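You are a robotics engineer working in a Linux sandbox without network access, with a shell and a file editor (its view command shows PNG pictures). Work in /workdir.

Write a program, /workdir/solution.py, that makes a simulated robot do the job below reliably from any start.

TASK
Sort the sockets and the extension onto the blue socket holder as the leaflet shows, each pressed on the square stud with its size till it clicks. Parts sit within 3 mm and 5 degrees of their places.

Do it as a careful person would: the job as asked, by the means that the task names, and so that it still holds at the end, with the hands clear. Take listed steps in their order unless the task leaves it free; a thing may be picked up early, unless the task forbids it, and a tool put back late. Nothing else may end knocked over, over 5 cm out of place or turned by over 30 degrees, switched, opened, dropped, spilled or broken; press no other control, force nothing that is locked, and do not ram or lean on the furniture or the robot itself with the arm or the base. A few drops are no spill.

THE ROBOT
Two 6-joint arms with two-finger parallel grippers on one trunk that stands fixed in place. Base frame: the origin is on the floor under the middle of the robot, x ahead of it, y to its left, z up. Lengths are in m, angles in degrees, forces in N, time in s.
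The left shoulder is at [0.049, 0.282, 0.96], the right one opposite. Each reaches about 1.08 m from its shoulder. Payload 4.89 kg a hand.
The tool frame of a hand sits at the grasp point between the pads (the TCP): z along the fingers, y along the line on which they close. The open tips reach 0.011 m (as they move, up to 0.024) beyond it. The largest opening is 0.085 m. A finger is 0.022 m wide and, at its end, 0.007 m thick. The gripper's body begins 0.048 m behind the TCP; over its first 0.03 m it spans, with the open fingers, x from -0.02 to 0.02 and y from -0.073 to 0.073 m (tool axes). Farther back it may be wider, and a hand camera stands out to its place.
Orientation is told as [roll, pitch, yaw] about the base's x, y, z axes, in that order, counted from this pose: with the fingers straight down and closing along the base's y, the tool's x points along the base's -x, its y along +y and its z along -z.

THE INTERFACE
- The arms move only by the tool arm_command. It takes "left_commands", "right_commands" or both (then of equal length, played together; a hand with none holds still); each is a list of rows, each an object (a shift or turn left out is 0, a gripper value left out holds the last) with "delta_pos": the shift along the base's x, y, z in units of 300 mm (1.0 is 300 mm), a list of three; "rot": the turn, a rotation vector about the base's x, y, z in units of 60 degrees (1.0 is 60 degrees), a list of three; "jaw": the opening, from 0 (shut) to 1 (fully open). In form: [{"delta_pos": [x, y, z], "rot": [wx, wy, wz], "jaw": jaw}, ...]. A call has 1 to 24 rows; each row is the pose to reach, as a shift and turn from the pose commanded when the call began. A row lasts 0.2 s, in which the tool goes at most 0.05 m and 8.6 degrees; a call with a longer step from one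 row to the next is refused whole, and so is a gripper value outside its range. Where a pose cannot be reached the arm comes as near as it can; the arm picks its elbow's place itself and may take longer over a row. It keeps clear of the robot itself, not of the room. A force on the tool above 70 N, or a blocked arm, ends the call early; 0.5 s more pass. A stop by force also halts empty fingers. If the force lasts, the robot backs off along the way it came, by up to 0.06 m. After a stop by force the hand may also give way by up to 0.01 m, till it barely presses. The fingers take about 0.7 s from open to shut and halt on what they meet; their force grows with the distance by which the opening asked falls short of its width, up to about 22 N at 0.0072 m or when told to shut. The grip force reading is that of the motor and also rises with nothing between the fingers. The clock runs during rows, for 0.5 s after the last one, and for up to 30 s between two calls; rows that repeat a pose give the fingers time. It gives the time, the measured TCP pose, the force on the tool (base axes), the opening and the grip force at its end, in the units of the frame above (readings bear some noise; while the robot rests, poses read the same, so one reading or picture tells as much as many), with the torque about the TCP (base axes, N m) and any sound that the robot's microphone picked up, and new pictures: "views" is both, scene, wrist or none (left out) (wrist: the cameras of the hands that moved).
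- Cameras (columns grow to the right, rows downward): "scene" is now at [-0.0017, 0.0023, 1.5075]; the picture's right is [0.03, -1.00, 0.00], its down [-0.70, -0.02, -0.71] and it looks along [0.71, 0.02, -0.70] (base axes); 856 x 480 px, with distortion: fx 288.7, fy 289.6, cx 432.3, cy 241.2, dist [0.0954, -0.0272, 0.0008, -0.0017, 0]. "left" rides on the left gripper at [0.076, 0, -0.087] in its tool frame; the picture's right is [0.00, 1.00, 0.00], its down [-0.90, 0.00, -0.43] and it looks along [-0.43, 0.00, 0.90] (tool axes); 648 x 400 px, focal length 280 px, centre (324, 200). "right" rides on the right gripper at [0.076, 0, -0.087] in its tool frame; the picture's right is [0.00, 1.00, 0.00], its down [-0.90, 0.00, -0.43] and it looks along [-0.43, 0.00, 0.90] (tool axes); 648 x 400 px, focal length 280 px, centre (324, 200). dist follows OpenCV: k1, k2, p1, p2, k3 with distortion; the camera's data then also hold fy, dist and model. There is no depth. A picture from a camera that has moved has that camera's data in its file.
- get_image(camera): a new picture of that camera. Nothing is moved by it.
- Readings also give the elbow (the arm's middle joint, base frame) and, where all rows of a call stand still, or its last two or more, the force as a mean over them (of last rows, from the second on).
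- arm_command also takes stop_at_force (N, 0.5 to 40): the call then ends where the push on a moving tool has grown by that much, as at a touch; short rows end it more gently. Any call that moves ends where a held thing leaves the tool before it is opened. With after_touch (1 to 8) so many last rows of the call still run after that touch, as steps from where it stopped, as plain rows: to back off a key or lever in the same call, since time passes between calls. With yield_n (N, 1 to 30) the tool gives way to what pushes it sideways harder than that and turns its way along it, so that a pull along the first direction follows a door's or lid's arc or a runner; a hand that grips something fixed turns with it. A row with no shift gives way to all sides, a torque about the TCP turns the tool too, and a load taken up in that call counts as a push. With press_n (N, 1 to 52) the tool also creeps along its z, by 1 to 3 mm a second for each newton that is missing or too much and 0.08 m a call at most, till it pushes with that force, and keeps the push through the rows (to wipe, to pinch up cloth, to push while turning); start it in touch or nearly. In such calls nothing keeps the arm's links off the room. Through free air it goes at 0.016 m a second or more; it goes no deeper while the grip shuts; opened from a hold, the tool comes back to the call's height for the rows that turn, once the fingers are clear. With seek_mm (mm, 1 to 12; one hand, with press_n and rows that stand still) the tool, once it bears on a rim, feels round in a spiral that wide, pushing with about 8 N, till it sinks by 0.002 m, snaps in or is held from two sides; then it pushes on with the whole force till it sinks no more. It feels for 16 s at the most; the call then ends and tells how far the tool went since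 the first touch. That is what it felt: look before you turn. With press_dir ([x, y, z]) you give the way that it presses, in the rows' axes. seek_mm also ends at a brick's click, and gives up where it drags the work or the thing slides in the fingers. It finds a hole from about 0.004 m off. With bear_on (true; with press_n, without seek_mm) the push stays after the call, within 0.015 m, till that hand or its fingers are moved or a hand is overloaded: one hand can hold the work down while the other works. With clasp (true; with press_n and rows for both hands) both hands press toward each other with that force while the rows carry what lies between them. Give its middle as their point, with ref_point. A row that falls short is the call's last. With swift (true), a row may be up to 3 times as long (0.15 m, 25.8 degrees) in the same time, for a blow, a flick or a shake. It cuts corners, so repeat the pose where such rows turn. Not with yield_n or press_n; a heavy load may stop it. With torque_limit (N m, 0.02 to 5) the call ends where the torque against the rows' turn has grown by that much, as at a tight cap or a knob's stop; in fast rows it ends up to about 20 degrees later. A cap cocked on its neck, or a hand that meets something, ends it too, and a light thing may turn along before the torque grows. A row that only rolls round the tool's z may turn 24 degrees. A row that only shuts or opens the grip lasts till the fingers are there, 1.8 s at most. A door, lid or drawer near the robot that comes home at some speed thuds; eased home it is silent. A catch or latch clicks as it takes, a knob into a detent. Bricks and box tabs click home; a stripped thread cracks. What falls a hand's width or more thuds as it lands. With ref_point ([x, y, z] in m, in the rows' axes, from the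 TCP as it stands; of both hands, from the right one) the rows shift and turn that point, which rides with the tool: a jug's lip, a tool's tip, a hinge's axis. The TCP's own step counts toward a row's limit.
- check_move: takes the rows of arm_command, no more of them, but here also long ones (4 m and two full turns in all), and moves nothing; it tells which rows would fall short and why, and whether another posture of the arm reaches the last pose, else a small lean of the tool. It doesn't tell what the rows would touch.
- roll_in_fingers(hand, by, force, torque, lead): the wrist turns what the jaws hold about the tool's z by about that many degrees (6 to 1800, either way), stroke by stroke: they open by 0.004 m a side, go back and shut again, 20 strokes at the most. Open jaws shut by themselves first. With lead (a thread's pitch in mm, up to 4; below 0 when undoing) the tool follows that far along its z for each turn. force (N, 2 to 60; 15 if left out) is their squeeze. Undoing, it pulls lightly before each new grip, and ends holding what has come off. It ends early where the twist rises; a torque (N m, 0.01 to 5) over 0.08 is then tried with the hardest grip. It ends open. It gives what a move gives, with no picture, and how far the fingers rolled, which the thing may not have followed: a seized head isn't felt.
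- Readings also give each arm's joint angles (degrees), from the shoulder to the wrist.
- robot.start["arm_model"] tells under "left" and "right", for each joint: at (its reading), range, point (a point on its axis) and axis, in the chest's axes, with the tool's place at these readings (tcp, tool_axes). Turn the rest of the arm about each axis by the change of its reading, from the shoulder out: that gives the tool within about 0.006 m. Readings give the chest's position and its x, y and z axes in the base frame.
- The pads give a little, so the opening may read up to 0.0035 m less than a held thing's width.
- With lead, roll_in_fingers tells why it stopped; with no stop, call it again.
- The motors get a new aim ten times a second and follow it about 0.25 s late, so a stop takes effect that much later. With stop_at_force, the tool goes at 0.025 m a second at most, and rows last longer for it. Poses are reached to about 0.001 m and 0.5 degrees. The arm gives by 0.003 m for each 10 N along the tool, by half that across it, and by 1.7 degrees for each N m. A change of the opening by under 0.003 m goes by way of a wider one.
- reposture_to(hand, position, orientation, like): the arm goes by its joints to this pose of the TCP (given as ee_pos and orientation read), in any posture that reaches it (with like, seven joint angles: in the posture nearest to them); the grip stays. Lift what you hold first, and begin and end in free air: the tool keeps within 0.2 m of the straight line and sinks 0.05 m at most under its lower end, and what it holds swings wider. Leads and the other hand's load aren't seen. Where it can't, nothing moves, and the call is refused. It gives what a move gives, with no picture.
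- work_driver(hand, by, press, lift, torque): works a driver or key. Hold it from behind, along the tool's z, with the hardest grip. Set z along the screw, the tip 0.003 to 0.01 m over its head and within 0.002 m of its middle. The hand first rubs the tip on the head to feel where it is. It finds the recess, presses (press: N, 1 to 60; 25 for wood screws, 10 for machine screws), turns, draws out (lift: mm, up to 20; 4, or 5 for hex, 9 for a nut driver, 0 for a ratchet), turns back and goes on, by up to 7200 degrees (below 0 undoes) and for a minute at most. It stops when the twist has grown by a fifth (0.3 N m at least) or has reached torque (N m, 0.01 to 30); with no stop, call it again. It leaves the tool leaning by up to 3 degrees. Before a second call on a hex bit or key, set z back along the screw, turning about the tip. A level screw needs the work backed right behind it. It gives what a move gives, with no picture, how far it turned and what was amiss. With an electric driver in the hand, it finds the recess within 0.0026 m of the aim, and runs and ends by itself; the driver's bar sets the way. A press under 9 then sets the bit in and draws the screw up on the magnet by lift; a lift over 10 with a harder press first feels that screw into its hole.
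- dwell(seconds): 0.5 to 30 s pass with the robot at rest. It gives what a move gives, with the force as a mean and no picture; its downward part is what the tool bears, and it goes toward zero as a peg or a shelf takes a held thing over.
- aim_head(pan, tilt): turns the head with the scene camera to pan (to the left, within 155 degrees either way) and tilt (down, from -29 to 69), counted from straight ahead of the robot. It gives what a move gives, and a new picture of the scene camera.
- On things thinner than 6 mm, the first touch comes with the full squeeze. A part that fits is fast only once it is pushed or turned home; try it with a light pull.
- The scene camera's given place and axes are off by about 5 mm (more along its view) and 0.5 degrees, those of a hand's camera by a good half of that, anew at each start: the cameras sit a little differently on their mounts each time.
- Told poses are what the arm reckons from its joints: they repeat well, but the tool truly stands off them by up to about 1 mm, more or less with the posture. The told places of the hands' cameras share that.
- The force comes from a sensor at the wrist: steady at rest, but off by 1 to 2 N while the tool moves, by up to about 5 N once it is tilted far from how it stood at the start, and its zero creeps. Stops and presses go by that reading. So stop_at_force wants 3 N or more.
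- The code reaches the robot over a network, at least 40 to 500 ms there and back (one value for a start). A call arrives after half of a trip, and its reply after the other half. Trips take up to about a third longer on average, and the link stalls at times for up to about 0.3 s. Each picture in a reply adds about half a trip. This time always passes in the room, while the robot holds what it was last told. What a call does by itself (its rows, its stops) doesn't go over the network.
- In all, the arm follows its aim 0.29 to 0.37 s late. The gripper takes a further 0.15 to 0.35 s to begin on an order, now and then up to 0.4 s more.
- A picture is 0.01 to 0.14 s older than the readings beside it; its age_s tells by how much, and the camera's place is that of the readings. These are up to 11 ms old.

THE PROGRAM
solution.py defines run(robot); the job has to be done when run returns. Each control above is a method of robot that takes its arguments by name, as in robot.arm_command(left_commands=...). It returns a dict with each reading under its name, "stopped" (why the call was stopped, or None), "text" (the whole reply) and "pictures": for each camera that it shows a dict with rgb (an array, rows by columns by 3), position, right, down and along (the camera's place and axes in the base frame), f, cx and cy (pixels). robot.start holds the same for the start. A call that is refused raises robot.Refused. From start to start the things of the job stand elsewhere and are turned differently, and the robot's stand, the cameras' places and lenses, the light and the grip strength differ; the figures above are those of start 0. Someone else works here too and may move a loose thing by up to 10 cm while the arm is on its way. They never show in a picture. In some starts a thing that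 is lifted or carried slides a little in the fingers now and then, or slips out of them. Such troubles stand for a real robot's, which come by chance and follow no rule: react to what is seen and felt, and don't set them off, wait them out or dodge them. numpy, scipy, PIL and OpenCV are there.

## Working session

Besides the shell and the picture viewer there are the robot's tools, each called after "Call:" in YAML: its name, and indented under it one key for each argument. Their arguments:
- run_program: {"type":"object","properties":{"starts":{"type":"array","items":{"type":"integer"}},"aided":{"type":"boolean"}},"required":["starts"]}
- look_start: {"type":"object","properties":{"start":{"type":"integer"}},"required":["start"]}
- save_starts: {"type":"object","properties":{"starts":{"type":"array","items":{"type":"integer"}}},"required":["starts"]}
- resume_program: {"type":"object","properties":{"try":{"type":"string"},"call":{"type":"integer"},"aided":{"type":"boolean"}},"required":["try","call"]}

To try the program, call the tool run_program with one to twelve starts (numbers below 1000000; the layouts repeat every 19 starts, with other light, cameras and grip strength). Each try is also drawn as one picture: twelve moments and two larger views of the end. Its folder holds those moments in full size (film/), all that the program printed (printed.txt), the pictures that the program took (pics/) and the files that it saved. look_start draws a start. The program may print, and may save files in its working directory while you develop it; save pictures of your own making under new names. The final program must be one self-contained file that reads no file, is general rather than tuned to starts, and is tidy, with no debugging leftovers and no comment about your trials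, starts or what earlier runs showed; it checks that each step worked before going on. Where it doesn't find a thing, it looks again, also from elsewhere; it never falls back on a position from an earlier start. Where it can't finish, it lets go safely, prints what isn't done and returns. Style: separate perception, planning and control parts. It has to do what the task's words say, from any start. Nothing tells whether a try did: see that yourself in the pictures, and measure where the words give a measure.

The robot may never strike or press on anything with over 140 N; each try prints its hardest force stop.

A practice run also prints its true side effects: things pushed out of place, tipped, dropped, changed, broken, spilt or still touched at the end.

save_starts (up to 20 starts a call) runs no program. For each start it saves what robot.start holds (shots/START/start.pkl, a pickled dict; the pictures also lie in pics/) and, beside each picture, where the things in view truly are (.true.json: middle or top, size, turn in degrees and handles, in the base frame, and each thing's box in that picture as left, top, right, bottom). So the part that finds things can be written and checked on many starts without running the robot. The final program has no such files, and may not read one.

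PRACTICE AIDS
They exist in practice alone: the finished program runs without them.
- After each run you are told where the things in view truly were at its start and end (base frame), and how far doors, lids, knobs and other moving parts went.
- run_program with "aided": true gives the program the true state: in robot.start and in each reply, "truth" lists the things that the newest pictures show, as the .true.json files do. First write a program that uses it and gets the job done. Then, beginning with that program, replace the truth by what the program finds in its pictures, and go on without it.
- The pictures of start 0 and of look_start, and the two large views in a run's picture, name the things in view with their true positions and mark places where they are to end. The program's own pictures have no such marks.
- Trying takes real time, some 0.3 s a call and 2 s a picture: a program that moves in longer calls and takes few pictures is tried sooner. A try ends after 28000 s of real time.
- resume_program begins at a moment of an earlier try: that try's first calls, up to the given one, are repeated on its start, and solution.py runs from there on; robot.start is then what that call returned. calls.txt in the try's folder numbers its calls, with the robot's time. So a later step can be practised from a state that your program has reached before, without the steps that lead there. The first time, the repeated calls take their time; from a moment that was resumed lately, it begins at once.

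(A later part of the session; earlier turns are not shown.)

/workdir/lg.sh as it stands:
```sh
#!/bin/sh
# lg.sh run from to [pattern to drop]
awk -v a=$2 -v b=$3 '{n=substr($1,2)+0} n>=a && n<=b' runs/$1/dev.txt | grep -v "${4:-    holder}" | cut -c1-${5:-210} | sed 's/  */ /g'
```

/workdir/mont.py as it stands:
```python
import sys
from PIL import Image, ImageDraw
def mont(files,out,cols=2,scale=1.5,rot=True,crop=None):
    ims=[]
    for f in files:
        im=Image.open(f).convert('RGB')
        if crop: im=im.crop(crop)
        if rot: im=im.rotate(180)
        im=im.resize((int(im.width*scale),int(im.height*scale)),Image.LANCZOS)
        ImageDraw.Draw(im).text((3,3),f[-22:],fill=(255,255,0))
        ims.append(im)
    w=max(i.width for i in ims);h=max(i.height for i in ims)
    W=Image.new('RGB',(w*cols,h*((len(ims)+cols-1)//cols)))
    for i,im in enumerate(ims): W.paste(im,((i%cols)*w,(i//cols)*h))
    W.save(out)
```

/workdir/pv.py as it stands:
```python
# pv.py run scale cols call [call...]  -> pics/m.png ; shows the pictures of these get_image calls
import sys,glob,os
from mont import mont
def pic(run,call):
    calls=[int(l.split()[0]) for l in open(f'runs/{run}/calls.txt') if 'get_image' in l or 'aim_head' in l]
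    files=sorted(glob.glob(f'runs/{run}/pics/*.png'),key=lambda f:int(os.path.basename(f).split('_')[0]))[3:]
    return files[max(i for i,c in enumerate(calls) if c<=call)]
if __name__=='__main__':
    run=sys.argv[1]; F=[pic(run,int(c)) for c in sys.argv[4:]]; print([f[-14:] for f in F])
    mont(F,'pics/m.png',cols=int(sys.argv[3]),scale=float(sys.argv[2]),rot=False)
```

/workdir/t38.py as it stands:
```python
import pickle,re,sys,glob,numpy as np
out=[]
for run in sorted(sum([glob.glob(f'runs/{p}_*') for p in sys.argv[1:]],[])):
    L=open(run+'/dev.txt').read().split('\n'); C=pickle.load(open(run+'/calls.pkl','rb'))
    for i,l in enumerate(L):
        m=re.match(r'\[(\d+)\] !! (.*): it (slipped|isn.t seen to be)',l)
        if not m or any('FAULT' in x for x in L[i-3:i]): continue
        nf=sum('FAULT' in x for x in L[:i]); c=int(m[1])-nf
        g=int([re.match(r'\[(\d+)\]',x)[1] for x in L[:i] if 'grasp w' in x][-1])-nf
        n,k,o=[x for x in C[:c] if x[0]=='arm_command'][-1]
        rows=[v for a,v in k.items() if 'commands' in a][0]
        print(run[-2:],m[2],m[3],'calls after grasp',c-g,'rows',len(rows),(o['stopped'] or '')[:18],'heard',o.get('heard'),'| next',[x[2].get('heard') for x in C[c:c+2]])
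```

Call:
run_program:
  starts: [60,72,73,74,75,76,77,78,79,80,81,82]

```text
start 60: the program ran to its end; ended at 912 s after 442 calls; force stops 0; side effects: none; picture: runs/022_start60/film.png
truly, at the start (base frame, m): socket holder middle [0.775, -0.044, 0.753], turned -91.0 degrees; banded short socket middle [0.665, -0.253, 0.759], turned -17.0 degrees; banded short socket middle [0.637, 0.054, 0.759], turned -94.0 degrees; banded short socket middle [0.715, -0.304, 0.759], turned 16.0 degrees; banded short socket middle [0.641, 0.208, 0.759], turned -37.0 degrees; banded short socket middle [0.935, -0.281, 0.759], turned 136.0 degrees; banded short socket middle [0.841, 0.244, 0.759], turned -180.0 degrees; banded short socket middle [0.644, -0.156, 0.759], turned -108.0 degrees; banded deep socket middle [0.738, 0.182, 0.778], turned 28.0 degrees; banded deep socket middle [0.801, -0.288, 0.778], turned -32.0 degrees; banded deep socket middle [0.911, -0.063, 0.778], turned 51.0 degrees; banded deep socket middle [1.037, -0.275, 0.778], turned -154.0 degrees; banded short extension middle [0.933, 0.127, 0.777], turned -50.0 degrees; maxi fuse middle [0.716, -0.53, 0.765], turned -90.0 degrees; maxi fuse middle [0.762, -0.53, 0.765], turned -90.0 degrees; maxi fuse middle [0.808, -0.53, 0.765], turned -90.0 degrees
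truly, at the end (base frame, m): socket holder middle [0.775, -0.044, 0.753], turned -91.0 degrees; banded short socket middle [0.753, 0.088, 0.775], turned -1.0 degrees; banded short socket middle [0.752, 0.044, 0.775], turned -92.0 degrees; banded short socket middle [0.751, 0.0, 0.775], turned -2.0 degrees; banded short socket middle [0.75, -0.044, 0.775], turned -2.0 degrees; banded short socket middle [0.749, -0.088, 0.775], turned 88.0 degrees; banded short socket middle [0.748, -0.131, 0.775], turned -92.0 degrees; banded short socket middle [0.747, -0.176, 0.775], turned 178.0 degrees; banded deep socket middle [0.818, 0.079, 0.794], turned -1.0 degrees; banded deep socket middle [0.817, 0.017, 0.794], turned -91.0 degrees; banded deep socket middle [0.815, -0.045, 0.794], turned 89.0 degrees; banded deep socket middle [0.814, -0.107, 0.794], turned 177.0 degrees; banded short extension middle [0.812, -0.169, 0.794], turned -92.0 degrees; maxi fuse middle [0.716, -0.53, 0.765], turned -90.0 degrees; clear panel lid middle [0.662, -0.73, 0.77], turned -90.0 degrees; maxi fuse middle [0.762, -0.53, 0.765], turned -90.0 degrees
[442] All parts are on their studs.
snaps 12 tries 24 seeks 0 slides 1 faults 0 real 1141

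start 72: the program ran to its end; ended at 939 s after 414 calls; force stops 0; side effects: none; picture: runs/022_start72/film.png
truly, at the start (base frame, m): socket holder middle [0.666, 0.009, 0.753], turned -175.0 degrees; banded short socket middle [0.537, -0.146, 0.759], turned 11.0 degrees; banded short socket middle [0.725, 0.275, 0.759], turned -12.0 degrees; banded short socket middle [0.694, 0.118, 0.759], turned 98.0 degrees; banded short socket middle [0.528, 0.228, 0.759], turned -177.0 degrees; banded short socket middle [0.713, -0.258, 0.759], turned 147.0 degrees; banded short socket middle [0.635, 0.172, 0.759], turned -44.0 degrees; banded short socket middle [0.699, -0.113, 0.759], turned 116.0 degrees; banded deep socket middle [0.712, 0.351, 0.778], turned -40.0 degrees; banded deep socket middle [0.801, -0.133, 0.778], turned 29.0 degrees; banded deep socket middle [0.767, 0.495, 0.778], turned -8.0 degrees; banded deep socket middle [0.748, 0.201, 0.778], turned -78.0 degrees; banded short extension middle [0.777, 0.147, 0.777], turned -166.0 degrees; maxi fuse middle [0.616, -0.38, 0.765], turned -90.0 degrees; maxi fuse middle [0.662, -0.38, 0.765], turned -90.0 degrees; maxi fuse middle [0.708, -0.38, 0.765], turned -90.0 degrees
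truly, at the end (base frame, m): socket holder middle [0.666, 0.009, 0.753], turned -175.0 degrees; banded short socket middle [0.796, 0.044, 0.775], turned 95.0 degrees; banded short socket middle [0.752, 0.041, 0.775], turned -85.0 degrees; banded short socket middle [0.708, 0.037, 0.775], turned -175.0 degrees; banded short socket middle [0.664, 0.034, 0.775], turned -86.0 degrees; banded short socket middle [0.621, 0.03, 0.775], turned -176.0 degrees; banded short socket middle [0.577, 0.026, 0.775], turned -86.0 degrees; banded short socket middle [0.533, 0.023, 0.775], turned 94.0 degrees; banded deep socket middle [0.793, -0.021, 0.794], turned 5.0 degrees; banded deep socket middle [0.732, -0.026, 0.794], turned 4.0 degrees; banded deep socket middle [0.67, -0.031, 0.794], turned 5.0 degrees; banded deep socket middle [0.608, -0.036, 0.794], turned -85.0 degrees; banded short extension middle [0.546, -0.041, 0.794], turned -175.0 degrees; clear panel lid middle [0.562, -0.58, 0.77], turned -90.0 degrees; maxi fuse middle [0.616, -0.38, 0.765], turned -90.0 degrees; maxi fuse middle [0.662, -0.38, 0.765], turned -90.0 degrees
[179] socket 10: it isn't between the fingers
[414] All parts are on their studs.
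snaps 12 tries 20 seeks 0 slides 0 faults 0 real 1165

start 73: the program ran to its end; ended at 803 s after 410 calls; force stops 0; side effects: none; picture: runs/022_start73/film.png
truly, at the start (base frame, m): socket holder middle [0.673, -0.078, 0.753], turned 66.0 degrees; banded short socket middle [0.737, -0.294, 0.759], turned -14.0 degrees; banded short socket middle [0.459, -0.009, 0.759], turned -149.0 degrees; banded short socket middle [0.75, -0.393, 0.759], turned 110.0 degrees; banded short socket middle [0.642, 0.138, 0.759], turned 1.0 degrees; banded short socket middle [0.478, -0.246, 0.759], turned 32.0 degrees; banded short socket middle [0.483, 0.042, 0.759], turned 144.0 degrees; banded short socket middle [0.477, -0.387, 0.759], turned 3.0 degrees; banded deep socket middle [0.829, 0.269, 0.778], turned -25.0 degrees; banded deep socket middle [0.532, -0.457, 0.778], turned 2.0 degrees; banded deep socket middle [0.719, 0.156, 0.778], turned 157.0 degrees; banded deep socket middle [0.618, -0.341, 0.778], turned 148.0 degrees; banded short extension middle [0.594, 0.301, 0.777], turned 89.0 degrees; maxi fuse middle [0.566, -0.58, 0.765], turned -90.0 degrees; maxi fuse middle [0.612, -0.58, 0.765], turned -90.0 degrees; maxi fuse middle [0.658, -0.58, 0.765], turned -90.0 degrees
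truly, at the end (base frame, m): socket holder middle [0.673, -0.079, 0.753], turned 66.0 degrees; banded short socket middle [0.643, -0.209, 0.775], turned -24.0 degrees; banded short socket middle [0.661, -0.169, 0.775], turned 156.0 degrees; banded short socket middle [0.678, -0.129, 0.775], turned 157.0 degrees; banded short socket middle [0.696, -0.089, 0.775], turned -23.0 degrees; banded short socket middle [0.714, -0.048, 0.775], turned -24.0 degrees; banded short socket middle [0.732, -0.008, 0.775], turned 156.0 degrees; banded short socket middle [0.749, 0.032, 0.775], turned 66.0 degrees; banded deep socket middle [0.587, -0.176, 0.794], turned -24.0 degrees; banded deep socket middle [0.612, -0.119, 0.795], turned 67.0 degrees; banded deep socket middle [0.637, -0.062, 0.794], turned 156.0 degrees; banded deep socket middle [0.662, -0.006, 0.794], turned 156.0 degrees; banded short extension middle [0.687, 0.051, 0.794], turned 66.0 degrees; maxi fuse middle [0.566, -0.58, 0.765], turned -90.0 degrees; maxi fuse middle [0.612, -0.58, 0.765], turned -90.0 degrees; maxi fuse middle [0.658, -0.58, 0.765], turned -90.0 degrees
[410] All parts are on their studs.
snaps 12 tries 23 seeks 0 slides 0 faults 0 real 1048

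start 74: the program ran to its end; ended at 977 s after 477 calls; force stops 0; side effects: none; picture: runs/022_start74/film.png
truly, at the start (base frame, m): socket holder middle [0.796, 0.034, 0.753], turned 95.0 degrees; banded short socket middle [0.642, -0.304, 0.759], turned 44.0 degrees; banded short socket middle [0.659, 0.247, 0.759], turned 133.0 degrees; banded short socket middle [0.786, -0.21, 0.759], turned 116.0 degrees; banded short socket middle [0.968, 0.225, 0.759], turned 92.0 degrees; banded short socket middle [0.928, -0.396, 0.759], turned 52.0 degrees; banded short socket middle [0.662, 0.1, 0.759], turned 44.0 degrees; banded short socket middle [0.655, -0.099, 0.759], turned 0.0 degrees; banded deep socket middle [0.741, 0.311, 0.778], turned -158.0 degrees; banded deep socket middle [0.904, -0.282, 0.778], turned 81.0 degrees; banded deep socket middle [1.015, 0.189, 0.778], turned 7.0 degrees; banded deep socket middle [0.68, -0.164, 0.778], turned -72.0 degrees; banded short extension middle [0.887, 0.275, 0.777], turned -102.0 degrees; maxi fuse middle [0.716, -0.53, 0.765], turned -90.0 degrees; maxi fuse middle [0.762, -0.53, 0.765], turned -90.0 degrees
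truly, at the end (base frame, m): socket holder middle [0.796, 0.034, 0.753], turned 95.0 degrees; banded short socket middle [0.832, -0.095, 0.775], turned 5.0 degrees; banded short socket middle [0.829, -0.052, 0.775], turned 95.0 degrees; banded short socket middle [0.825, -0.008, 0.775], turned -175.0 degrees; banded short socket middle [0.821, 0.036, 0.775], turned -175.0 degrees; banded short socket middle [0.817, 0.08, 0.775], turned 94.0 degrees; banded short socket middle [0.813, 0.124, 0.775], turned 95.0 degrees; banded short socket middle [0.81, 0.168, 0.775], turned -85.0 degrees; banded deep socket middle [0.767, -0.093, 0.794], turned -175.0 degrees; banded deep socket middle [0.762, -0.031, 0.794], turned 5.0 degrees; banded deep socket middle [0.756, 0.03, 0.794], turned 6.0 degrees; banded deep socket middle [0.751, 0.092, 0.794], turned 4.0 degrees; banded short extension middle [0.746, 0.154, 0.794], turned -85.0 degrees; maxi fuse middle [0.716, -0.53, 0.765], turned -90.0 degrees; clear panel lid middle [0.662, -0.73, 0.77], turned -90.0 degrees; maxi fuse middle [0.762, -0.53, 0.765], turned -90.0 degrees
[56] deep socket 13: it isn't seen to be straight in the fingers
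[477] All parts are on their studs.
snaps 12 tries 23 seeks 0 slides 0 faults 0 lay up real 1244

start 75: the program ran to its end; ended at 846 s after 427 calls; force stops 0; side effects: none; picture: runs/022_start75/film.png
truly, at the start (base frame, m): socket holder middle [0.755, 0.077, 0.753], turned -86.0 degrees; banded short socket middle [0.631, 0.151, 0.759], turned -179.0 degrees; banded short socket middle [0.631, 0.384, 0.759], turned -1.0 degrees; banded short socket middle [0.812, -0.154, 0.759], turned 51.0 degrees; banded short socket middle [0.596, 0.028, 0.759], turned -169.0 degrees; banded short socket middle [0.606, -0.214, 0.759], turned 152.0 degrees; banded short socket middle [0.579, 0.236, 0.759], turned 178.0 degrees; banded short socket middle [0.628, -0.051, 0.759], turned -137.0 degrees; banded deep socket middle [0.636, 0.242, 0.778], turned 89.0 degrees; banded deep socket middle [0.744, -0.173, 0.778], turned -37.0 degrees; banded deep socket middle [0.983, 0.319, 0.778], turned 70.0 degrees; banded deep socket middle [0.872, -0.016, 0.778], turned -143.0 degrees; banded short extension middle [0.632, 0.432, 0.777], turned 22.0 degrees; maxi fuse middle [0.666, -0.43, 0.765], turned -90.0 degrees; maxi fuse middle [0.712, -0.43, 0.765], turned -90.0 degrees; maxi fuse middle [0.758, -0.43, 0.765], turned -90.0 degrees
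truly, at the end (base frame, m): socket holder middle [0.755, 0.077, 0.753], turned -86.0 degrees; banded short socket middle [0.72, 0.206, 0.775], turned -174.0 degrees; banded short socket middle [0.723, 0.163, 0.775], turned 4.0 degrees; banded short socket middle [0.727, 0.119, 0.775], turned 95.0 degrees; banded short socket middle [0.73, 0.075, 0.775], turned -176.0 degrees; banded short socket middle [0.734, 0.031, 0.775], turned 94.0 degrees; banded short socket middle [0.737, -0.013, 0.775], turned -176.0 degrees; banded short socket middle [0.741, -0.057, 0.775], turned -86.0 degrees; banded deep socket middle [0.785, 0.204, 0.794], turned 94.0 degrees; banded deep socket middle [0.79, 0.142, 0.794], turned -86.0 degrees; banded deep socket middle [0.795, 0.08, 0.795], turned 94.0 degrees; banded deep socket middle [0.8, 0.018, 0.794], turned -86.0 degrees; banded short extension middle [0.805, -0.044, 0.794], turned 4.0 degrees; clear panel lid middle [0.612, -0.63, 0.77], turned -90.0 degrees; maxi fuse middle [0.666, -0.43, 0.765], turned -90.0 degrees; maxi fuse middle [0.712, -0.43, 0.765], turned -90.0 degrees
[262] socket 14: it isn't between the fingers
[427] All parts are on their studs.
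snaps 12 tries 23 seeks 0 slides 0 faults 0 real 1152

start 76: the program ran to its end; ended at 1104 s after 497 calls; force stops 0; side effects: none; picture: runs/022_start76/film.png
truly, at the start (base frame, m): socket holder middle [0.81, 0.116, 0.753], turned 174.0 degrees; banded short socket middle [0.74, -0.195, 0.759], turned -131.0 degrees; banded short socket middle [0.903, 0.399, 0.759], turned 26.0 degrees; banded short socket middle [0.769, -0.113, 0.759], turned 163.0 degrees; banded short socket middle [0.666, 0.29, 0.759], turned -152.0 degrees; banded short socket middle [0.87, -0.023, 0.759], turned -122.0 degrees; banded short socket middle [0.694, 0.338, 0.759], turned -178.0 degrees; banded short socket middle [0.759, -0.306, 0.759], turned 89.0 degrees; banded deep socket middle [0.922, 0.326, 0.778], turned 28.0 degrees; banded deep socket middle [0.812, -0.279, 0.778], turned 81.0 degrees; banded deep socket middle [0.849, 0.352, 0.778], turned -108.0 degrees; banded deep socket middle [0.783, -0.001, 0.778], turned -19.0 degrees; banded short extension middle [0.753, 0.282, 0.777], turned 82.0 degrees; maxi fuse middle [0.766, -0.43, 0.765], turned -90.0 degrees; maxi fuse middle [0.812, -0.43, 0.765], turned -90.0 degrees; maxi fuse middle [0.858, -0.43, 0.765], turned -90.0 degrees
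truly, at the end (base frame, m): socket holder middle [0.81, 0.117, 0.753], turned 174.0 degrees; banded short socket middle [0.944, 0.127, 0.775], turned -96.0 degrees; banded short socket middle [0.9, 0.132, 0.775], turned 84.0 degrees; banded short socket middle [0.857, 0.137, 0.775], turned 84.0 degrees; banded short socket middle [0.813, 0.141, 0.775], turned 84.0 degrees; banded short socket middle [0.769, 0.146, 0.775], turned 174.0 degrees; banded short socket middle [0.726, 0.151, 0.775], turned 174.0 degrees; banded short socket middle [0.682, 0.156, 0.775], turned 84.0 degrees; banded deep socket middle [0.929, 0.063, 0.794], turned -6.0 degrees; banded deep socket middle [0.868, 0.07, 0.794], turned 81.0 degrees; banded deep socket middle [0.806, 0.077, 0.794], turned -97.0 degrees; banded deep socket middle [0.744, 0.083, 0.794], turned -6.0 degrees; banded short extension middle [0.683, 0.09, 0.794], turned 84.0 degrees; clear panel lid middle [0.712, -0.63, 0.77], turned -90.0 degrees
[497] All parts are on their studs.
snaps 12 tries 25 seeks 0 slides 0 faults 0 lay up real 1440

start 77: the program ran to its end; ended at 1355 s after 598 calls; force stops 0; side effects: none; picture: runs/022_start77/film.png
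truly, at the start (base frame, m): socket holder middle [0.81, -0.03, 0.753], turned -90.0 degrees; banded short socket middle [0.672, 0.026, 0.759], turned 99.0 degrees; banded short socket middle [0.872, 0.278, 0.759], turned 63.0 degrees; banded short socket middle [0.927, -0.087, 0.759], turned 161.0 degrees; banded short socket middle [0.689, -0.091, 0.759], turned 70.0 degrees; banded short socket middle [0.865, -0.272, 0.759], turned -152.0 degrees; banded short socket middle [0.866, 0.21, 0.759], turned 115.0 degrees; banded short socket middle [0.697, 0.111, 0.759], turned -26.0 degrees; banded deep socket middle [0.619, 0.231, 0.778], turned 89.0 degrees; banded deep socket middle [0.787, -0.262, 0.778], turned -126.0 degrees; banded deep socket middle [0.633, 0.101, 0.778], turned 20.0 degrees; banded deep socket middle [0.837, -0.452, 0.778], turned -71.0 degrees; banded short extension middle [0.796, 0.194, 0.777], turned 120.0 degrees; maxi fuse middle [0.716, -0.53, 0.765], turned -90.0 degrees; maxi fuse middle [0.762, -0.53, 0.765], turned -90.0 degrees
truly, at the end (base frame, m): socket holder middle [0.81, -0.03, 0.753], turned -90.0 degrees; banded short socket middle [0.785, 0.102, 0.775], turned 89.0 degrees; banded short socket middle [0.785, 0.058, 0.775], turned 0.0 degrees; banded short socket middle [0.785, 0.014, 0.775], turned -180.0 degrees; banded short socket middle [0.785, -0.03, 0.775], turned 88.0 degrees; banded short socket middle [0.785, -0.074, 0.775], turned 180.0 degrees; banded short socket middle [0.785, -0.118, 0.775], turned 90.0 degrees; banded short socket middle [0.785, -0.162, 0.775], turned -91.0 degrees; banded deep socket middle [0.85, 0.094, 0.794], turned 90.0 degrees; banded deep socket middle [0.85, 0.032,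 0.794], turned -90.0 degrees; banded deep socket middle [0.85, -0.03, 0.794], turned 88.0 degrees; banded deep socket middle [0.85, -0.092, 0.794], turned -1.0 degrees; banded short extension middle [0.85, -0.154, 0.794], turned 90.0 degrees; maxi fuse middle [0.716, -0.53, 0.765], turned -90.0 degrees; clear panel lid middle [0.662, -0.73, 0.77], turned -90.0 degrees; maxi fuse middle [0.762, -0.53, 0.765], turned -90.0 degrees
[218] socket 13: it isn't between the fingers
[531] socket 22: it isn't between the fingers
[598] All parts are on their studs.
snaps 12 tries 22 seeks 0 slides 1 faults 0 up up lay up lay up real 1526

start 78: the program ran to its end; ended at 909 s after 424 calls; force stops 0; side effects: none; picture: runs/022_start78/film.png
truly, at the start (base frame, m): socket holder middle [0.601, -0.005, 0.753], turned -16.0 degrees; banded short socket middle [0.58, -0.295, 0.759], turned 79.0 degrees; banded short socket middle [0.481, 0.157, 0.759], turned -136.0 degrees; banded short socket middle [0.706, -0.21, 0.759], turned -48.0 degrees; banded short socket middle [0.806, 0.182, 0.759], turned -149.0 degrees; banded short socket middle [0.536, -0.266, 0.759], turned -175.0 degrees; banded short socket middle [0.745, 0.166, 0.759], turned 152.0 degrees; banded short socket middle [0.668, -0.32, 0.759], turned -31.0 degrees; banded deep socket middle [0.535, 0.145, 0.778], turned 173.0 degrees; banded deep socket middle [0.598, -0.452, 0.778], turned -37.0 degrees; banded deep socket middle [0.611, 0.169, 0.778], turned -139.0 degrees; banded deep socket middle [0.462, -0.256, 0.778], turned -179.0 degrees; banded short extension middle [0.913, 0.157, 0.777], turned 164.0 degrees; maxi fuse middle [0.612, -0.58, 0.765], turned -90.0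 degrees; maxi fuse middle [0.566, -0.58, 0.765], turned -90.0 degrees; maxi fuse middle [0.658, -0.58, 0.765], turned -90.0 degrees
truly, at the end (base frame, m): socket holder middle [0.601, -0.005, 0.753], turned -16.0 degrees; banded short socket middle [0.467, 0.008, 0.775], turned 74.0 degrees; banded short socket middle [0.509, -0.004, 0.775], turned -107.0 degrees; banded short socket middle [0.552, -0.017, 0.775], turned -106.0 degrees; banded short socket middle [0.594, -0.029, 0.775], turned -107.0 degrees; banded short socket middle [0.636, -0.042, 0.775], turned -106.0 degrees; banded short socket middle [0.678, -0.054, 0.775], turned 164.0 degrees; banded short socket middle [0.721, -0.066, 0.775], turned -17.0 degrees; banded deep socket middle [0.493, 0.068, 0.794], turned 164.0 degrees; banded deep socket middle [0.553, 0.051, 0.794], turned -16.0 degrees; banded deep socket middle [0.612, 0.033, 0.794], turned -106.0 degrees; banded deep socket middle [0.672, 0.016, 0.794], turned 164.0 degrees; banded short extension middle [0.731, -0.002, 0.794], turned 163.0 degrees; maxi fuse middle [0.566, -0.58, 0.765], turned -90.0 degrees; maxi fuse middle [0.612, -0.58, 0.765], turned -90.0 degrees; maxi fuse middle [0.658, -0.58, 0.765], turned -90.0 degrees
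[424] All parts are on their studs.
snaps 12 tries 23 seeks 0 slides 0 faults 0 real 1212

start 79: the program ran to its end; ended at 963 s after 453 calls; force stops 0; side effects: none; picture: runs/022_start79/film.png
truly, at the start (base frame, m): socket holder middle [0.775, -0.044, 0.753], turned -91.0 degrees; banded short socket middle [0.665, -0.253, 0.759], turned -17.0 degrees; banded short socket middle [0.637, 0.054, 0.759], turned -94.0 degrees; banded short socket middle [0.715, -0.304, 0.759], turned 16.0 degrees; banded short socket middle [0.641, 0.208, 0.759], turned -37.0 degrees; banded short socket middle [0.935, -0.281, 0.759], turned 136.0 degrees; banded short socket middle [0.841, 0.244, 0.759], turned -180.0 degrees; banded short socket middle [0.644, -0.156, 0.759], turned -108.0 degrees; banded deep socket middle [0.738, 0.182, 0.778], turned 28.0 degrees; banded deep socket middle [0.801, -0.288, 0.778], turned -32.0 degrees; banded deep socket middle [0.911, -0.063, 0.778], turned 51.0 degrees; banded deep socket middle [1.037, -0.275, 0.778], turned -154.0 degrees; banded short extension middle [0.933, 0.127, 0.777], turned -50.0 degrees; maxi fuse middle [0.716, -0.53, 0.765], turned -90.0 degrees; maxi fuse middle [0.762, -0.53, 0.765], turned -90.0 degrees; maxi fuse middle [0.808, -0.53, 0.765], turned -90.0 degrees
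truly, at the end (base frame, m): socket holder middle [0.775, -0.044, 0.753], turned -91.0 degrees; banded short socket middle [0.753, 0.089, 0.775], turned -1.0 degrees; banded short socket middle [0.752, 0.045, 0.775], turned -89.0 degrees; banded short socket middle [0.751, 0.001, 0.775], turned 89.0 degrees; banded short socket middle [0.75, -0.043, 0.775], turned -2.0 degrees; banded short socket middle [0.749, -0.087, 0.775], turned 87.0 degrees; banded short socket middle [0.748, -0.131, 0.775], turned -93.0 degrees; banded short socket middle [0.747, -0.175, 0.775], turned 179.0 degrees; banded deep socket middle [0.818, 0.079, 0.794], turned -1.0 degrees; banded deep socket middle [0.817, 0.017, 0.794], turned -90.0 degrees; banded deep socket middle [0.815, -0.045, 0.794], turned 88.0 degrees; banded deep socket middle [0.814, -0.107, 0.794], turned 178.0 degrees; banded short extension middle [0.812, -0.169, 0.794], turned -92.0 degrees; maxi fuse middle [0.716, -0.53, 0.765], turned -90.0 degrees; clear panel lid middle [0.662, -0.73, 0.77], turned -90.0 degrees; maxi fuse middle [0.762, -0.53, 0.765], turned -90.0 degrees
[384] socket 22: it isn't between the fingers
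[453] All parts are on their studs.
snaps 12 tries 24 seeks 0 slides 0 faults 0 real 1178

start 80: the program ran to its end; ended at 901 s after 456 calls; force stops 0; side effects: none; picture: runs/022_start80/film.png
truly, at the start (base frame, m): socket holder middle [0.694, 0.046, 0.753], turned -92.0 degrees; banded short socket middle [0.577, -0.269, 0.759], turned 177.0 degrees; banded short socket middle [0.486, 0.122, 0.759], turned -179.0 degrees; banded short socket middle [0.659, -0.24, 0.759], turned -100.0 degrees; banded short socket middle [0.477, 0.04, 0.759], turned 126.0 degrees; banded short socket middle [0.528, -0.23, 0.759], turned 170.0 degrees; banded short socket middle [0.538, 0.081, 0.759], turned 65.0 degrees; banded short socket middle [0.567, -0.156, 0.759], turned -19.0 degrees; banded deep socket middle [0.496, 0.246, 0.778], turned 111.0 degrees; banded deep socket middle [0.561, -0.087, 0.778], turned -9.0 degrees; banded deep socket middle [0.574, 0.208, 0.778], turned -12.0 degrees; banded deep socket middle [0.796, -0.215, 0.778], turned -43.0 degrees; banded short extension middle [0.504, 0.378, 0.777], turned -27.0 degrees; maxi fuse middle [0.658, -0.48, 0.765], turned -90.0 degrees; maxi fuse middle [0.704, -0.48, 0.765], turned -90.0 degrees; maxi fuse middle [0.612, -0.48, 0.765], turned -90.0 degrees
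truly, at the end (base frame, m): socket holder middle [0.694, 0.046, 0.753], turned -92.0 degrees; banded short socket middle [0.675, 0.179, 0.775], turned 178.0 degrees; banded short socket middle [0.673, 0.135, 0.775], turned 177.0 degrees; banded short socket middle [0.671, 0.091, 0.775], turned -93.0 degrees; banded short socket middle [0.669, 0.047, 0.775], turned 88.0 degrees; banded short socket middle [0.668, 0.003, 0.775], turned 179.0 degrees; banded short socket middle [0.666, -0.041, 0.775], turned 86.0 degrees; banded short socket middle [0.664, -0.085, 0.775], turned -92.0 degrees; banded deep socket middle [0.739, 0.169, 0.794], turned 88.0 degrees; banded deep socket middle [0.737, 0.107, 0.794], turned -90.0 degrees; banded deep socket middle [0.734, 0.045, 0.794], turned -91.0 degrees; banded deep socket middle [0.732, -0.017, 0.794], turned -93.0 degrees; banded short extension middle [0.729, -0.079, 0.794], turned -1.0 degrees; maxi fuse middle [0.566, -0.48, 0.765], turned -90.0 degrees; clear panel lid middle [0.512, -0.68, 0.77], turned -90.0 degrees; maxi fuse middle [0.612, -0.48, 0.765], turned -90.0 degrees
[273] socket 13: it isn't between the fingers
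[456] All parts are on their studs.
snaps 12 tries 22 seeks 0 slides 0 faults 0 real 1176

start 81: the program ran to its end; ended at 812 s after 422 calls; force stops 0; side effects: none; picture: runs/022_start81/film.png
truly, at the start (base frame, m): socket holder middle [0.781, 0.037, 0.753], turned -93.0 degrees; banded short socket middle [0.846, -0.21, 0.759], turned 56.0 degrees; banded short socket middle [0.9, 0.333, 0.759], turned 6.0 degrees; banded short socket middle [0.572, -0.338, 0.759], turned 36.0 degrees; banded short socket middle [0.751, 0.253, 0.759], turned -44.0 degrees; banded short socket middle [0.677, -0.134, 0.759], turned -105.0 degrees; banded short socket middle [0.684, 0.314, 0.759], turned 32.0 degrees; banded short socket middle [0.702, -0.245, 0.759], turned 165.0 degrees; banded deep socket middle [0.854, 0.253, 0.778], turned 86.0 degrees; banded deep socket middle [0.788, -0.378, 0.778], turned -17.0 degrees; banded deep socket middle [0.627, 0.24, 0.778], turned 37.0 degrees; banded deep socket middle [0.658, -0.025, 0.778], turned 106.0 degrees; banded short extension middle [0.673, 0.121, 0.777], turned -8.0 degrees; maxi fuse middle [0.666, -0.48, 0.765], turned -90.0 degrees; maxi fuse middle [0.712, -0.48, 0.765], turned -90.0 degrees; maxi fuse middle [0.758, -0.48, 0.765], turned -90.0 degrees
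truly, at the end (base frame, m): socket holder middle [0.781, 0.037, 0.753], turned -93.0 degrees; banded short socket middle [0.764, 0.171, 0.775], turned 87.0 degrees; banded short socket middle [0.762, 0.127, 0.775], turned -3.0 degrees; banded short socket middle [0.759, 0.083, 0.775], turned -3.0 degrees; banded short socket middle [0.756, 0.039, 0.775], turned -4.0 degrees; banded short socket middle [0.754, -0.005, 0.775], turned 176.0 degrees; banded short socket middle [0.751, -0.049, 0.775], turned 86.0 degrees; banded short socket middle [0.749, -0.093, 0.775], turned 86.0 degrees; banded deep socket middle [0.829, 0.159, 0.795], turned 86.0 degrees; banded deep socket middle [0.825, 0.097, 0.794], turned -3.0 degrees; banded deep socket middle [0.821, 0.035, 0.794], turned 86.0 degrees; banded deep socket middle [0.818, -0.027, 0.795], turned 177.0 degrees; banded short extension middle [0.814, -0.089, 0.794], turned -3.0 degrees; clear panel lid middle [0.612, -0.68, 0.77], turned -90.0 degrees; maxi fuse middle [0.666, -0.48, 0.765], turned -90.0 degrees; maxi fuse middle [0.712, -0.48, 0.765], turned -90.0 degrees
[422] All parts are on their studs.
snaps 12 tries 24 seeks 0 slides 0 faults 0 real 1086

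start 82: the program ran to its end; ended at 861 s after 442 calls; force stops 0; side effects: none; picture: runs/022_start82/film.png
truly, at the start (base frame, m): socket holder middle [0.81, 0.12, 0.753], turned -90.0 degrees; banded short socket middle [0.727, -0.077, 0.759], turned -139.0 degrees; banded short socket middle [0.873, 0.397, 0.759], turned 43.0 degrees; banded short socket middle [0.756, -0.175, 0.759], turned -47.0 degrees; banded short socket middle [0.627, 0.107, 0.759], turned -133.0 degrees; banded short socket middle [0.632, -0.033, 0.759], turned -29.0 degrees; banded short socket middle [0.644, 0.235, 0.759], turned -23.0 degrees; banded short socket middle [0.933, 0.082, 0.759], turned -41.0 degrees; banded deep socket middle [0.687, 0.172, 0.778], turned -21.0 degrees; banded deep socket middle [0.777, -0.261, 0.778], turned -99.0 degrees; banded deep socket middle [0.709, 0.293, 0.778], turned -151.0 degrees; banded deep socket middle [0.882, -0.111, 0.778], turned 24.0 degrees; banded short extension middle [0.92, 0.333, 0.777], turned 49.0 degrees; maxi fuse middle [0.716, -0.38, 0.765], turned -90.0 degrees; maxi fuse middle [0.762, -0.38, 0.765], turned -90.0 degrees; maxi fuse middle [0.808, -0.38, 0.765], turned -90.0 degrees
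truly, at the end (base frame, m): socket holder middle [0.81, 0.12, 0.753], turned -90.0 degrees; banded short socket middle [0.786, 0.252, 0.775], turned -179.0 degrees; banded short socket middle [0.785, 0.208, 0.775], turned -1.0 degrees; banded short socket middle [0.785, 0.164, 0.775], turned 0.0 degrees; banded short socket middle [0.785, 0.12, 0.775], turned -91.0 degrees; banded short socket middle [0.785, 0.076, 0.775], turned -91.0 degrees; banded short socket middle [0.785, 0.032, 0.775], turned 0.0 degrees; banded short socket middle [0.785, -0.012, 0.775], turned -91.0 degrees; banded deep socket middle [0.851, 0.244, 0.794], turned 0.0 degrees; banded deep socket middle [0.85, 0.182, 0.794], turned 1.0 degrees; banded deep socket middle [0.85, 0.12, 0.794], turned 180.0 degrees; banded deep socket middle [0.85, 0.058, 0.794], turned 90.0 degrees; banded short extension middle [0.85, -0.004, 0.794], turned 0.0 degrees; clear panel lid middle [0.662, -0.58, 0.77], turned -90.0 degrees; maxi fuse middle [0.716, -0.38, 0.765], turned -90.0 degrees
[442] All parts are on their studs.
snaps 12 tries 28 seeks 0 slides 0 faults 0 real 1168
```

```bash
cd /workdir; ls runs/022_start72; for r in 72:179 75:262 77:218 77:531 79:384 80:273; do s=${r%:*}; c=${r#*:}; echo == $s; ./lg.sh 022_start$s $((c-5)) $((c+24)) 'holder\|route\|grip\|grasp' 170; done; echo; ./lg.sh 022_start74 44 100 'holder\|route' 200; python t38.py 021 022
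```

```text
calls.pkl
calls.txt
dev.txt
dump.pkl
film
film.png
pics
printed.txt
solution.py
== 72
[175] standing (([-0.6, -0.2, 0.8]), (10.9)) 0.86
[175] socket 10 plan left tilt 0 yaw -10.0 foot [ 0. 0. 31.3] cost 1.0 spot None at [ 536.4 -146.2 741. ]
[179] standing None 0.06
[179] !! socket 10: it isn't between the fingers
[187] IDENTIFY socket 10 at [ 536.4 -146.2 741. ] -> 0.2 (([ 470.2, -213.7, 757.1]), 'tip', 95, 'hd', 1)
[195] likely 4 [([ 498.3, -219.3]), ([ 382.9, -347.4]), ([ 377.4, -322.3])]
[201] IDENTIFY socket 10 at [ 498.3 -219.3 759.3] -> 0.75 (([ 498.3, -219.2, 740.2]), 'tip', 0, 'hd', 0)
== 75
[257] standing (([ 1.4, 0.1, -1.5]), (10.7)) 0.93
[257] socket 14 plan left tilt 0 yaw 10.0 foot [ 0. 0. 31.3] cost 0.6 spot None at [596.4 28.1 741.3]
[262] standing None 0.06
[262] !! socket 14: it isn't between the fingers
[269] IDENTIFY socket 14 at [596.4 28.1 741.3] -> 0.71 (([640.2, 96.1, 740.7]), 'tip', 0, 'hd', 0)
[276] IDENTIFY socket 14 at [640.2 96.1 759.7] -> 0.69 (([640.2, 96.8, 741.1]), 'tip', 0, 'hd', 0)
[278] standing (([ 0.5, -0.2, -0.1]), (10.9)) 0.89
[278] socket 14 plan left tilt 0 yaw 10.0 foot [ 0. 0. 31.3] cost 0.6 spot None at [640.7 96.5 741. ]
[283] standing (([-0.1, 0. , 0.1]), (0.4)) 0.92
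== 77
[213] standing (([ 0.9, 0.3, -0.3]), (-19.7)) 0.79
[213] socket 13 plan right tilt 10 yaw 15.0 foot [ 4. 0. 36.9] cost 5.0 spot None at [926.9 -87.7 739.4]
[218] standing None 0.35
[218] !! socket 13: it isn't between the fingers
[225] IDENTIFY socket 13 at [926.9 -87.7 739.4] -> 0.92 (([926.5, -87.8, 739.8]), 'tip', 0, 'hd', 0)
[227] standing (([0.8, 0.1, 0.2]), (-19.6)) 0.92
[227] socket 13 plan right tilt 10 yaw 40.0 foot [ 4. 0. 36.9] cost 5.3 spot None at [927.2 -87.7 740. ]
[232] standing (([-0.6, -0.1, -0.2]), (0.1)) 0.93
[241] TRY -1.5 depth -0.1 off [-0.3 0.1]
== 77
[526] standing (([ 1.1, -1.3, -0.3]), (-26.4)) 0.86
[526] socket 22 plan right tilt 20 yaw -5.0 foot [ 8.6 0. 37.1] cost 4.3 spot None at [698.1 110.7 739.5]
[531] standing None 0.35
[531] !! socket 22: it isn't between the fingers
[539] IDENTIFY socket 22 at [698.1 110.7 739.5] -> 0.17 (([747.9, 126.9, 776.6]), 'tip', 131, 'hd', 48)
[547] likely 4 [([700.2, 22.4]), ([700.3, 22.3]), ([503.5, 106.7])]
[553] IDENTIFY socket 22 at [700.2 22.4 758.3] -> 0.56 (([699.7, 23. , 739.9]), 'tip', 0, 'hd', 0)
== 79
[379] standing (([ 1.9, -0.2, -0. ]), (12.3)) 0.9
[379] socket 22 plan right tilt 20 yaw 5.0 foot [ 8.6 0. 37.1] cost 4.2 spot None at [ 644.9 -155.2 740.4]
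[384] standing None 0.28
[384] !! socket 22: it isn't between the fingers
[391] IDENTIFY socket 22 at [ 644.9 -155.2 740.4] -> 0.13 (([ 690. , -172.8, 757.6]), 'tip', 66, 'hd', -2)
[399] likely 4 [([ 654.7, -235. ]), ([ 654.3, -235.1]), ([ 463.7, -103.7])]
[405] IDENTIFY socket 22 at [ 654.7 -235. 759.1] -> 0.61 (([ 654.2, -235.4, 740.2]), 'tip', 0, 'hd', 0)
[407] standing (([0.6, 0.3, 0. ]), (6.2)) 0.9
[407] socket 22 plan right tilt 20 yaw 0.0 foot [ 8.6 0. 37.1] cost 4.2 spot None at [ 654.8 -235.1 740.2]
== 80
[268] standing (([0.9, 0.2, 0.3]), (21.5)) 0.89
[268] socket 13 plan right tilt 0 yaw -5.0 foot [ 0. 0. 31.3] cost 0.6 spot None at [ 658.9 -239.8 741. ]
[273] standing None 0.08
[273] !! socket 13: it isn't between the fingers
[280] IDENTIFY socket 13 at [ 658.9 -239.8 741. ] -> 0.13 (([ 616.7, -234.7, 751.6]), 'tip', 90, 'hd', -173)
[288] likely 4 [([ 573.9, -240.3]), ([ 574. , -240.3]), ([ 586.4, -148.9])]
[294] IDENTIFY socket 13 at [ 573.9 -240.3 759.6] -> 0.86 (([ 574. , -240. , 740.1]), 'tip', 0, 'hd', 0)
[296] standing (([ 0.2, -0.1, 0.9]), (26.2)) 0.89
[296] socket 13 plan right tilt 0 yaw 0.0 foot [ 0. 0. 31.3] cost 0.6 spot None at [ 574.1 -240.1 741. ]

[44] note_standing missing []
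[47] standing (([-0.7, -0.3, 0.6]), (21.9)) 0.93
[47] deep socket 13 plan left tilt 0 yaw -10.0 foot [ 0. 0. 58.3] cost 1.7 spot None at [741.3 309.7 740.7]
[51] standing (([-0.3, -0.2, 0.1]), (-0.9)) 0.81
[52] grasp w 0.0229
[53] grip [ 0.3 -0.3 58.6] -0.2 -32.1 q 0.78 w 0.0229 
[56] !! deep socket 13: it isn't seen to be straight in the fingers
[57] STOP stopped in row 11 (left hand): the held thing left the tool; the commanded pose is now the measured one
[64] IDENTIFY deep socket 13 at [760.2 7.6 872.6] -> 0.26 (([762. , -55.6, 762.8]), 'tip', 3, 'hd', 168)
[71] IDENTIFY deep socket 13 at [760.1 -55.2 801.2] -> 0.67 (([763.3, -58.2, 753.9]), 'tip', 0, 'hd', 0)
[73] standing (([-0.1, -0.1, 0.5]), (0.3)) 0.99
[73] deep socket 13 plan right tilt 0 yaw 5.0 foot [ 0. 0. 58.3] cost 0.4 spot None at [763.3 -58.3 754.4]
[78] standing (([-0.3, 0.1, -0.2]), (-0.7)) 0.99
[79] grasp w 0.0229
[80] grip [ 0.9 0.1 58.1] 0.0 -37.2 q 0.99 w 0.0229 
[82] grip [ 1.8 -0.3 57.3] 0.5 -37.4 q 0.79 w 0.0229 
[85] grip [ 0.9 -0.3 57.9] -0.1 -37.4 q 0.94 w 0.0229 
[88] TRY -2.4 depth 0.5 off [-0.1 -0. ]
[90] grip [ 0.9 0.2 58.2] 0.3 -37.3 q 0.89 w 0.0229 
[93] grip [ 0.5 0.1 58.7] 0.1 -37.4 q 0.96 w 0.0229 
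[95] TRY 27.5 depth 0.8 off [-0.3 0. ]
[97] grip [ 1.2 -0.2 58.1] 0.4 -37.2 q 0.88 w 0.0229 
[100] grip [ 0.9 -0.5 58.2] 0.1 -37.2 q 0.94 w 0.0229 
52 deep socket 21 slipped calls after grasp 10 rows 24  heard None | next [None, None]
52 extension slipped calls after grasp 11 rows 8 stopped in row 8 ( heard None | next [None, None]
52 socket 12 slipped calls after grasp 9 rows 14 stopped in row 14  heard None | next [None, None]
52 socket 22 slipped calls after grasp 2 rows 22 stopped in row 22  heard None | next [None, None]
56 socket 13 slipped calls after grasp 2 rows 19 stopped in row 13  heard None | next [None, None]
56 socket 13 slipped calls after grasp 1 rows 21 stopped in row 21  heard None | next [None, None]
57 deep socket 13 slipped calls after grasp 2 rows 19 stopped in row 8 ( heard None | next [None, None]
57 socket 12 slipped calls after grasp 49 rows 14 stopped in row 14  heard None | next [None, None]
60 socket 17 slipped calls after grasp 2 rows 19 stopped in row 19  heard None | next [None, None]
66 extension slipped calls after grasp 2 rows 21 stopped in row 19  heard None | next [None, None]
66 socket 12 slipped calls after grasp 2 rows 14 stopped in row 9 ( heard None | next [None, None]
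66 socket 12 slipped calls after grasp 2 rows 14 stopped in row 14  heard None | next [None, None]
66 socket 14 slipped calls after grasp 5 rows 5  heard None | next [None, None]
66 socket 19 slipped calls after grasp 2 rows 24 stopped in row 15  heard None | next [None, None]
67 socket 10 slipped calls after grasp 2 rows 24 stopped in row 13  heard None | next [None, None]
70 socket 13 slipped calls after grasp 2 rows 19 stopped in row 8 ( heard None | next [None, None]
70 socket 14 slipped calls after grasp 2 rows 15 stopped in row 8 ( heard None | next [None, None]
74 deep socket 13 isn't seen to be calls after grasp 4 rows 1  heard None | next [None, None]
74 socket 14 slipped calls after grasp 5 rows 6  heard None | next [None, None]
76 socket 13 slipped calls after grasp 2 rows 19 stopped in row 16  heard thud | next [None, None]
76 socket 19 slipped calls after grasp 2 rows 15 stopped in row 10  heard None | next [None, None]
77 socket 19 slipped calls after grasp 2 rows 19 stopped in row 19  heard None | next [None, None]
77 socket 19 slipped calls after grasp 1 rows 19 stopped in row 17  heard None | next [None, None]
77 socket 19 slipped calls after grasp 1 rows 20 stopped in row 16  heard None | next [None, None]
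77 socket 19 slipped calls after grasp 2 rows 19 stopped in row 19  heard None | next [None, None]
77 socket 19 slipped calls after grasp 1 rows 13  heard None | next [None, None]
80 deep socket 13 slipped calls after grasp 2 rows 18 stopped in row 8 ( heard None | next [None, None]
```

```bash
cd /workdir && awk '/socket 19 plan/{n++} /\] socket 19 plan/{f=1} /socket 22 plan/{f=0} f' runs/022_start77/dev.txt | grep -v "    holder" | cut -c1-190 | sed 's/  */ /g'; python pv.py 022_start77 1.0 2 213 218 227 232
```

```text
[329] socket 19 plan left tilt 0 yaw 0.0 foot [ 0. 0. 32.] cost 8.3 spot [0.7 0. 0.7] at [865.5 210.6 739.7]
[334] standing (([ 0.3, -0.1, 0.3]), (0.8)) 0.93
[335] grasp w 0.0281
[336] grip [-0.6 0. 32.4] 0.2 -55.8 q 0.83 w 0.0281 
[336] route h 34 len 406
[338] grip [-0.6 0.1 32.6] 0.2 -55.6 q 0.88 w 0.0281 
[338] route h 33 len 0
[341] touch_down True 0.1
[346] standing (([ 1.3, -0.7, -0.3]), (-0.0)) 0.88
[346] socket 19 plan right tilt 10 yaw 0.0 foot [ 3.1 0. 31.7] cost 3.4 spot None at [691.3 9.3 739.4]
[351] standing (([-0.2, -0.2, 0.2]), (0.4)) 0.9
[352] grasp w 0.0281
[353] grip [ 3. -0.5 31.3] 9.9 -55.6 q 0.83 w 0.0281 
[353] route h 61 len 174
[354] STOP stopped in row 19 (right hand): the held thing left the tool; the commanded pose is now the measured one
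[354] !! socket 19: it slipped out of the fingers
[362] IDENTIFY socket 19 at [ 764.8 -114.8 832.4] -> 0.67 (([ 735.1, -100. , 753.4]), 'tip', 90, 'hd', -179)
[369] IDENTIFY socket 19 at [ 716.1 -100.2 753.4] -> 0.67 (([ 735.5, -100. , 753.7]), 'tip', 90, 'hd', -179)
[369] RESCUE ('right', (5.4), 'w', 0.02795, (0.012), 'take', ([ 708.7, -100.4, 771.3]), 1, 34, 'leave', ([690. , -7.6, 766.6]), (-90.0), -56, np.True_)
[373] grasp w 0.0281
[373] route h 74 len 95
[374] STOP stopped in row 17 (right hand): the held thing left the tool; the commanded pose is now the measured one
[374] !! socket 19: it slipped out of the fingers
[381] IDENTIFY socket 19 at [699.9 -56.9 841.4] -> 0.22 (([634.9, -52.7, 739.4]), 'tip', 0, 'hd', 0)
[389] likely 4 [([624.6, -58.1]), ([624.5, -58.1]), ([624.6, -58.9])]
[395] IDENTIFY socket 19 at [624.6 -58.1 753.3] -> 0.6 (([608.6, -68.2, 753.4]), 'tip', 90, 'hd', 32)
[395] RESCUE ('left', (6.0), 'w', 0.02795, (0.012), 'take', ([634.4, -51.9, 767.2]), 32, -56, 'leave', ([678. , 16.9, 770. ]), (-30.0), 34, np.True_)
[400] grasp w 0.0281
[400] route h 48 len 81
[401] STOP stopped in row 16 (left hand): the held thing left the tool; the commanded pose is now the measured one
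[401] !! socket 19: it slipped out of the fingers
[409] IDENTIFY socket 19 at [657.8 -15. 815. ] -> 0.54 (([656.4, -22.9, 753.4]), 'tip', 90, 'hd', 4)
[409] RESCUE ('right', (12.1), 'w', 0.02795, (0.012), 'take', ([675.3, -21.5, 769.4]), 4, 0, 'leave', ([690. , 10. , 769.4]), (60.0), 0, np.False_)
[413] grasp w 0.0281
[413] route h 26 len 35
[416] touch_down True -0.4
[425] IDENTIFY socket 19 at [690. 10. 753.4] -> 0.5 (([679.8, -7.2, 753.8]), 'tip', 90, 'hd', 60)
[425] RESCUE ('left', (6.7), 'w', 0.02795, (0.012), 'take', ([694.8, 18.5, 768.8]), 60, -50, 'leave', ([677. , 17.5, 769.5]), (-30.0), 40, np.True_)
[429] grasp w 0.0277
[429] route h 47 len 18
[433] touch_down True -0.5
[441] IDENTIFY socket 19 at [690. 10. 758.8] -> 0.72 (([688.1, 9.9, 739.6]), 'tip', 0, 'hd', 0)
[444] standing (([ 1.6, -0.5, -0.4]), (2.3)) 0.9
[444] socket 19 plan right tilt 10 yaw 5.0 foot [ 3.1 0. 31.7] cost 3.7 spot None at [689.8 9.4 739.2]
[448] standing (([-0.2, 0.1, 0.2]), (0.4)) 0.93
[449] grasp w 0.0277
[450] grip [ 3.6 -0.1 31.3] 10.4 2.7 q 0.9 w 0.0277 
[450] route h 61 len 175
[451] STOP stopped in row 19 (right hand): the held thing left the tool; the commanded pose is now the measured one
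[451] !! socket 19: it slipped out of the fingers
[459] IDENTIFY socket 19 at [ 764.2 -113.9 832.5] -> 0.71 (([735.8, -89.7, 753.4]), 'tip', 90, 'hd', 180)
[466] IDENTIFY socket 19 at [716.8 -89.6 753.4] -> 0.73 (([735.9, -90. , 753.6]), 'tip', 90, 'hd', 179)
[466] RESCUE ('right', (11.1), 'w', 0.02795, (0.012), 'take', ([716.9, -89.6, 769.6]), -1, 0, 'leave', ([690. , 10. , 769.6]), (-30.0), 0, np.False_)
[470] grasp w 0.0277
[470] route h 54 len 103
[471] !! socket 19: it slipped out of the fingers
[472] STOP stopped in row 1 (right hand): the held thing left the tool; the commanded pose is now the measured one
[480] IDENTIFY socket 19 at [692.2 1.7 822.6] -> 0.56 (([692.6, 0. , 753.7]), 'tip', 90, 'hd', 141)
[480] RESCUE ('right', (5.2), 'w', 0.02795, (0.012), 'take', ([671.6, 16.7, 771.3]), -39, 34, 'leave', ([690. , -7.6, 766.6]), (-90.0), -56, np.True_)
[485] grasp w 0.0277
[485] route h 48 len 30
[488] touch_down True 1.5
[497] IDENTIFY socket 19 at [690. 10. 758.8] -> 0.78 (([689.1, 10.2, 739.8]), 'tip', 0, 'hd', 0)
[500] standing (([ 1.4, -0.6, -0.3]), (28.8)) 0.89
[500] socket 19 plan right tilt 10 yaw 0.0 foot [ 3.1 0. 31.7] cost 4.4 spot None at [690.5 9.7 739.5]
[504] standing (([-0.4, 0. , 0.3]), (-0.0)) 0.86
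[505] grasp w 0.0277
[506] grip [ 3.6 -0.2 31. ] 9.8 -29.1 q 0.89 w 0.0277 
[506] route h 62 len 175
[508] grip [ 3.8 -0.6 31. ] 10.1 -28.9 q 0.93 w 0.0277 
[508] route h 62 len 1
[511] grip [ 3.6 -0.4 31. ] 10.1 -29.0 q 0.85 w 0.0277 
[513] TRY 91.0 depth 0.7 off [ 0. -0.]
[513] route h 62 len 1
[515] grip [ 3.8 -0.5 31.1] 10.1 -28.9 q 0.93 w 0.0277 
[515] route h 62 len 0
[518] grip [ 3.8 -0.3 31.2] 10.2 -29.0 q 0.92 w 0.0277 
[520] TRY 61.0 depth 4.6 off [-0.1 -0.4]
[521] PRESS snap True [ 0.3 0.7 -5.5]
[524] standing (([ 0.1, -0.1, -0. ]), (-0.1)) 0.92
[526] standing (([ 1.1, -1.3, -0.3]), (-26.4)) 0.86
['/246_right.png', '/252_right.png', '/262_right.png', '/267_right.png']
```

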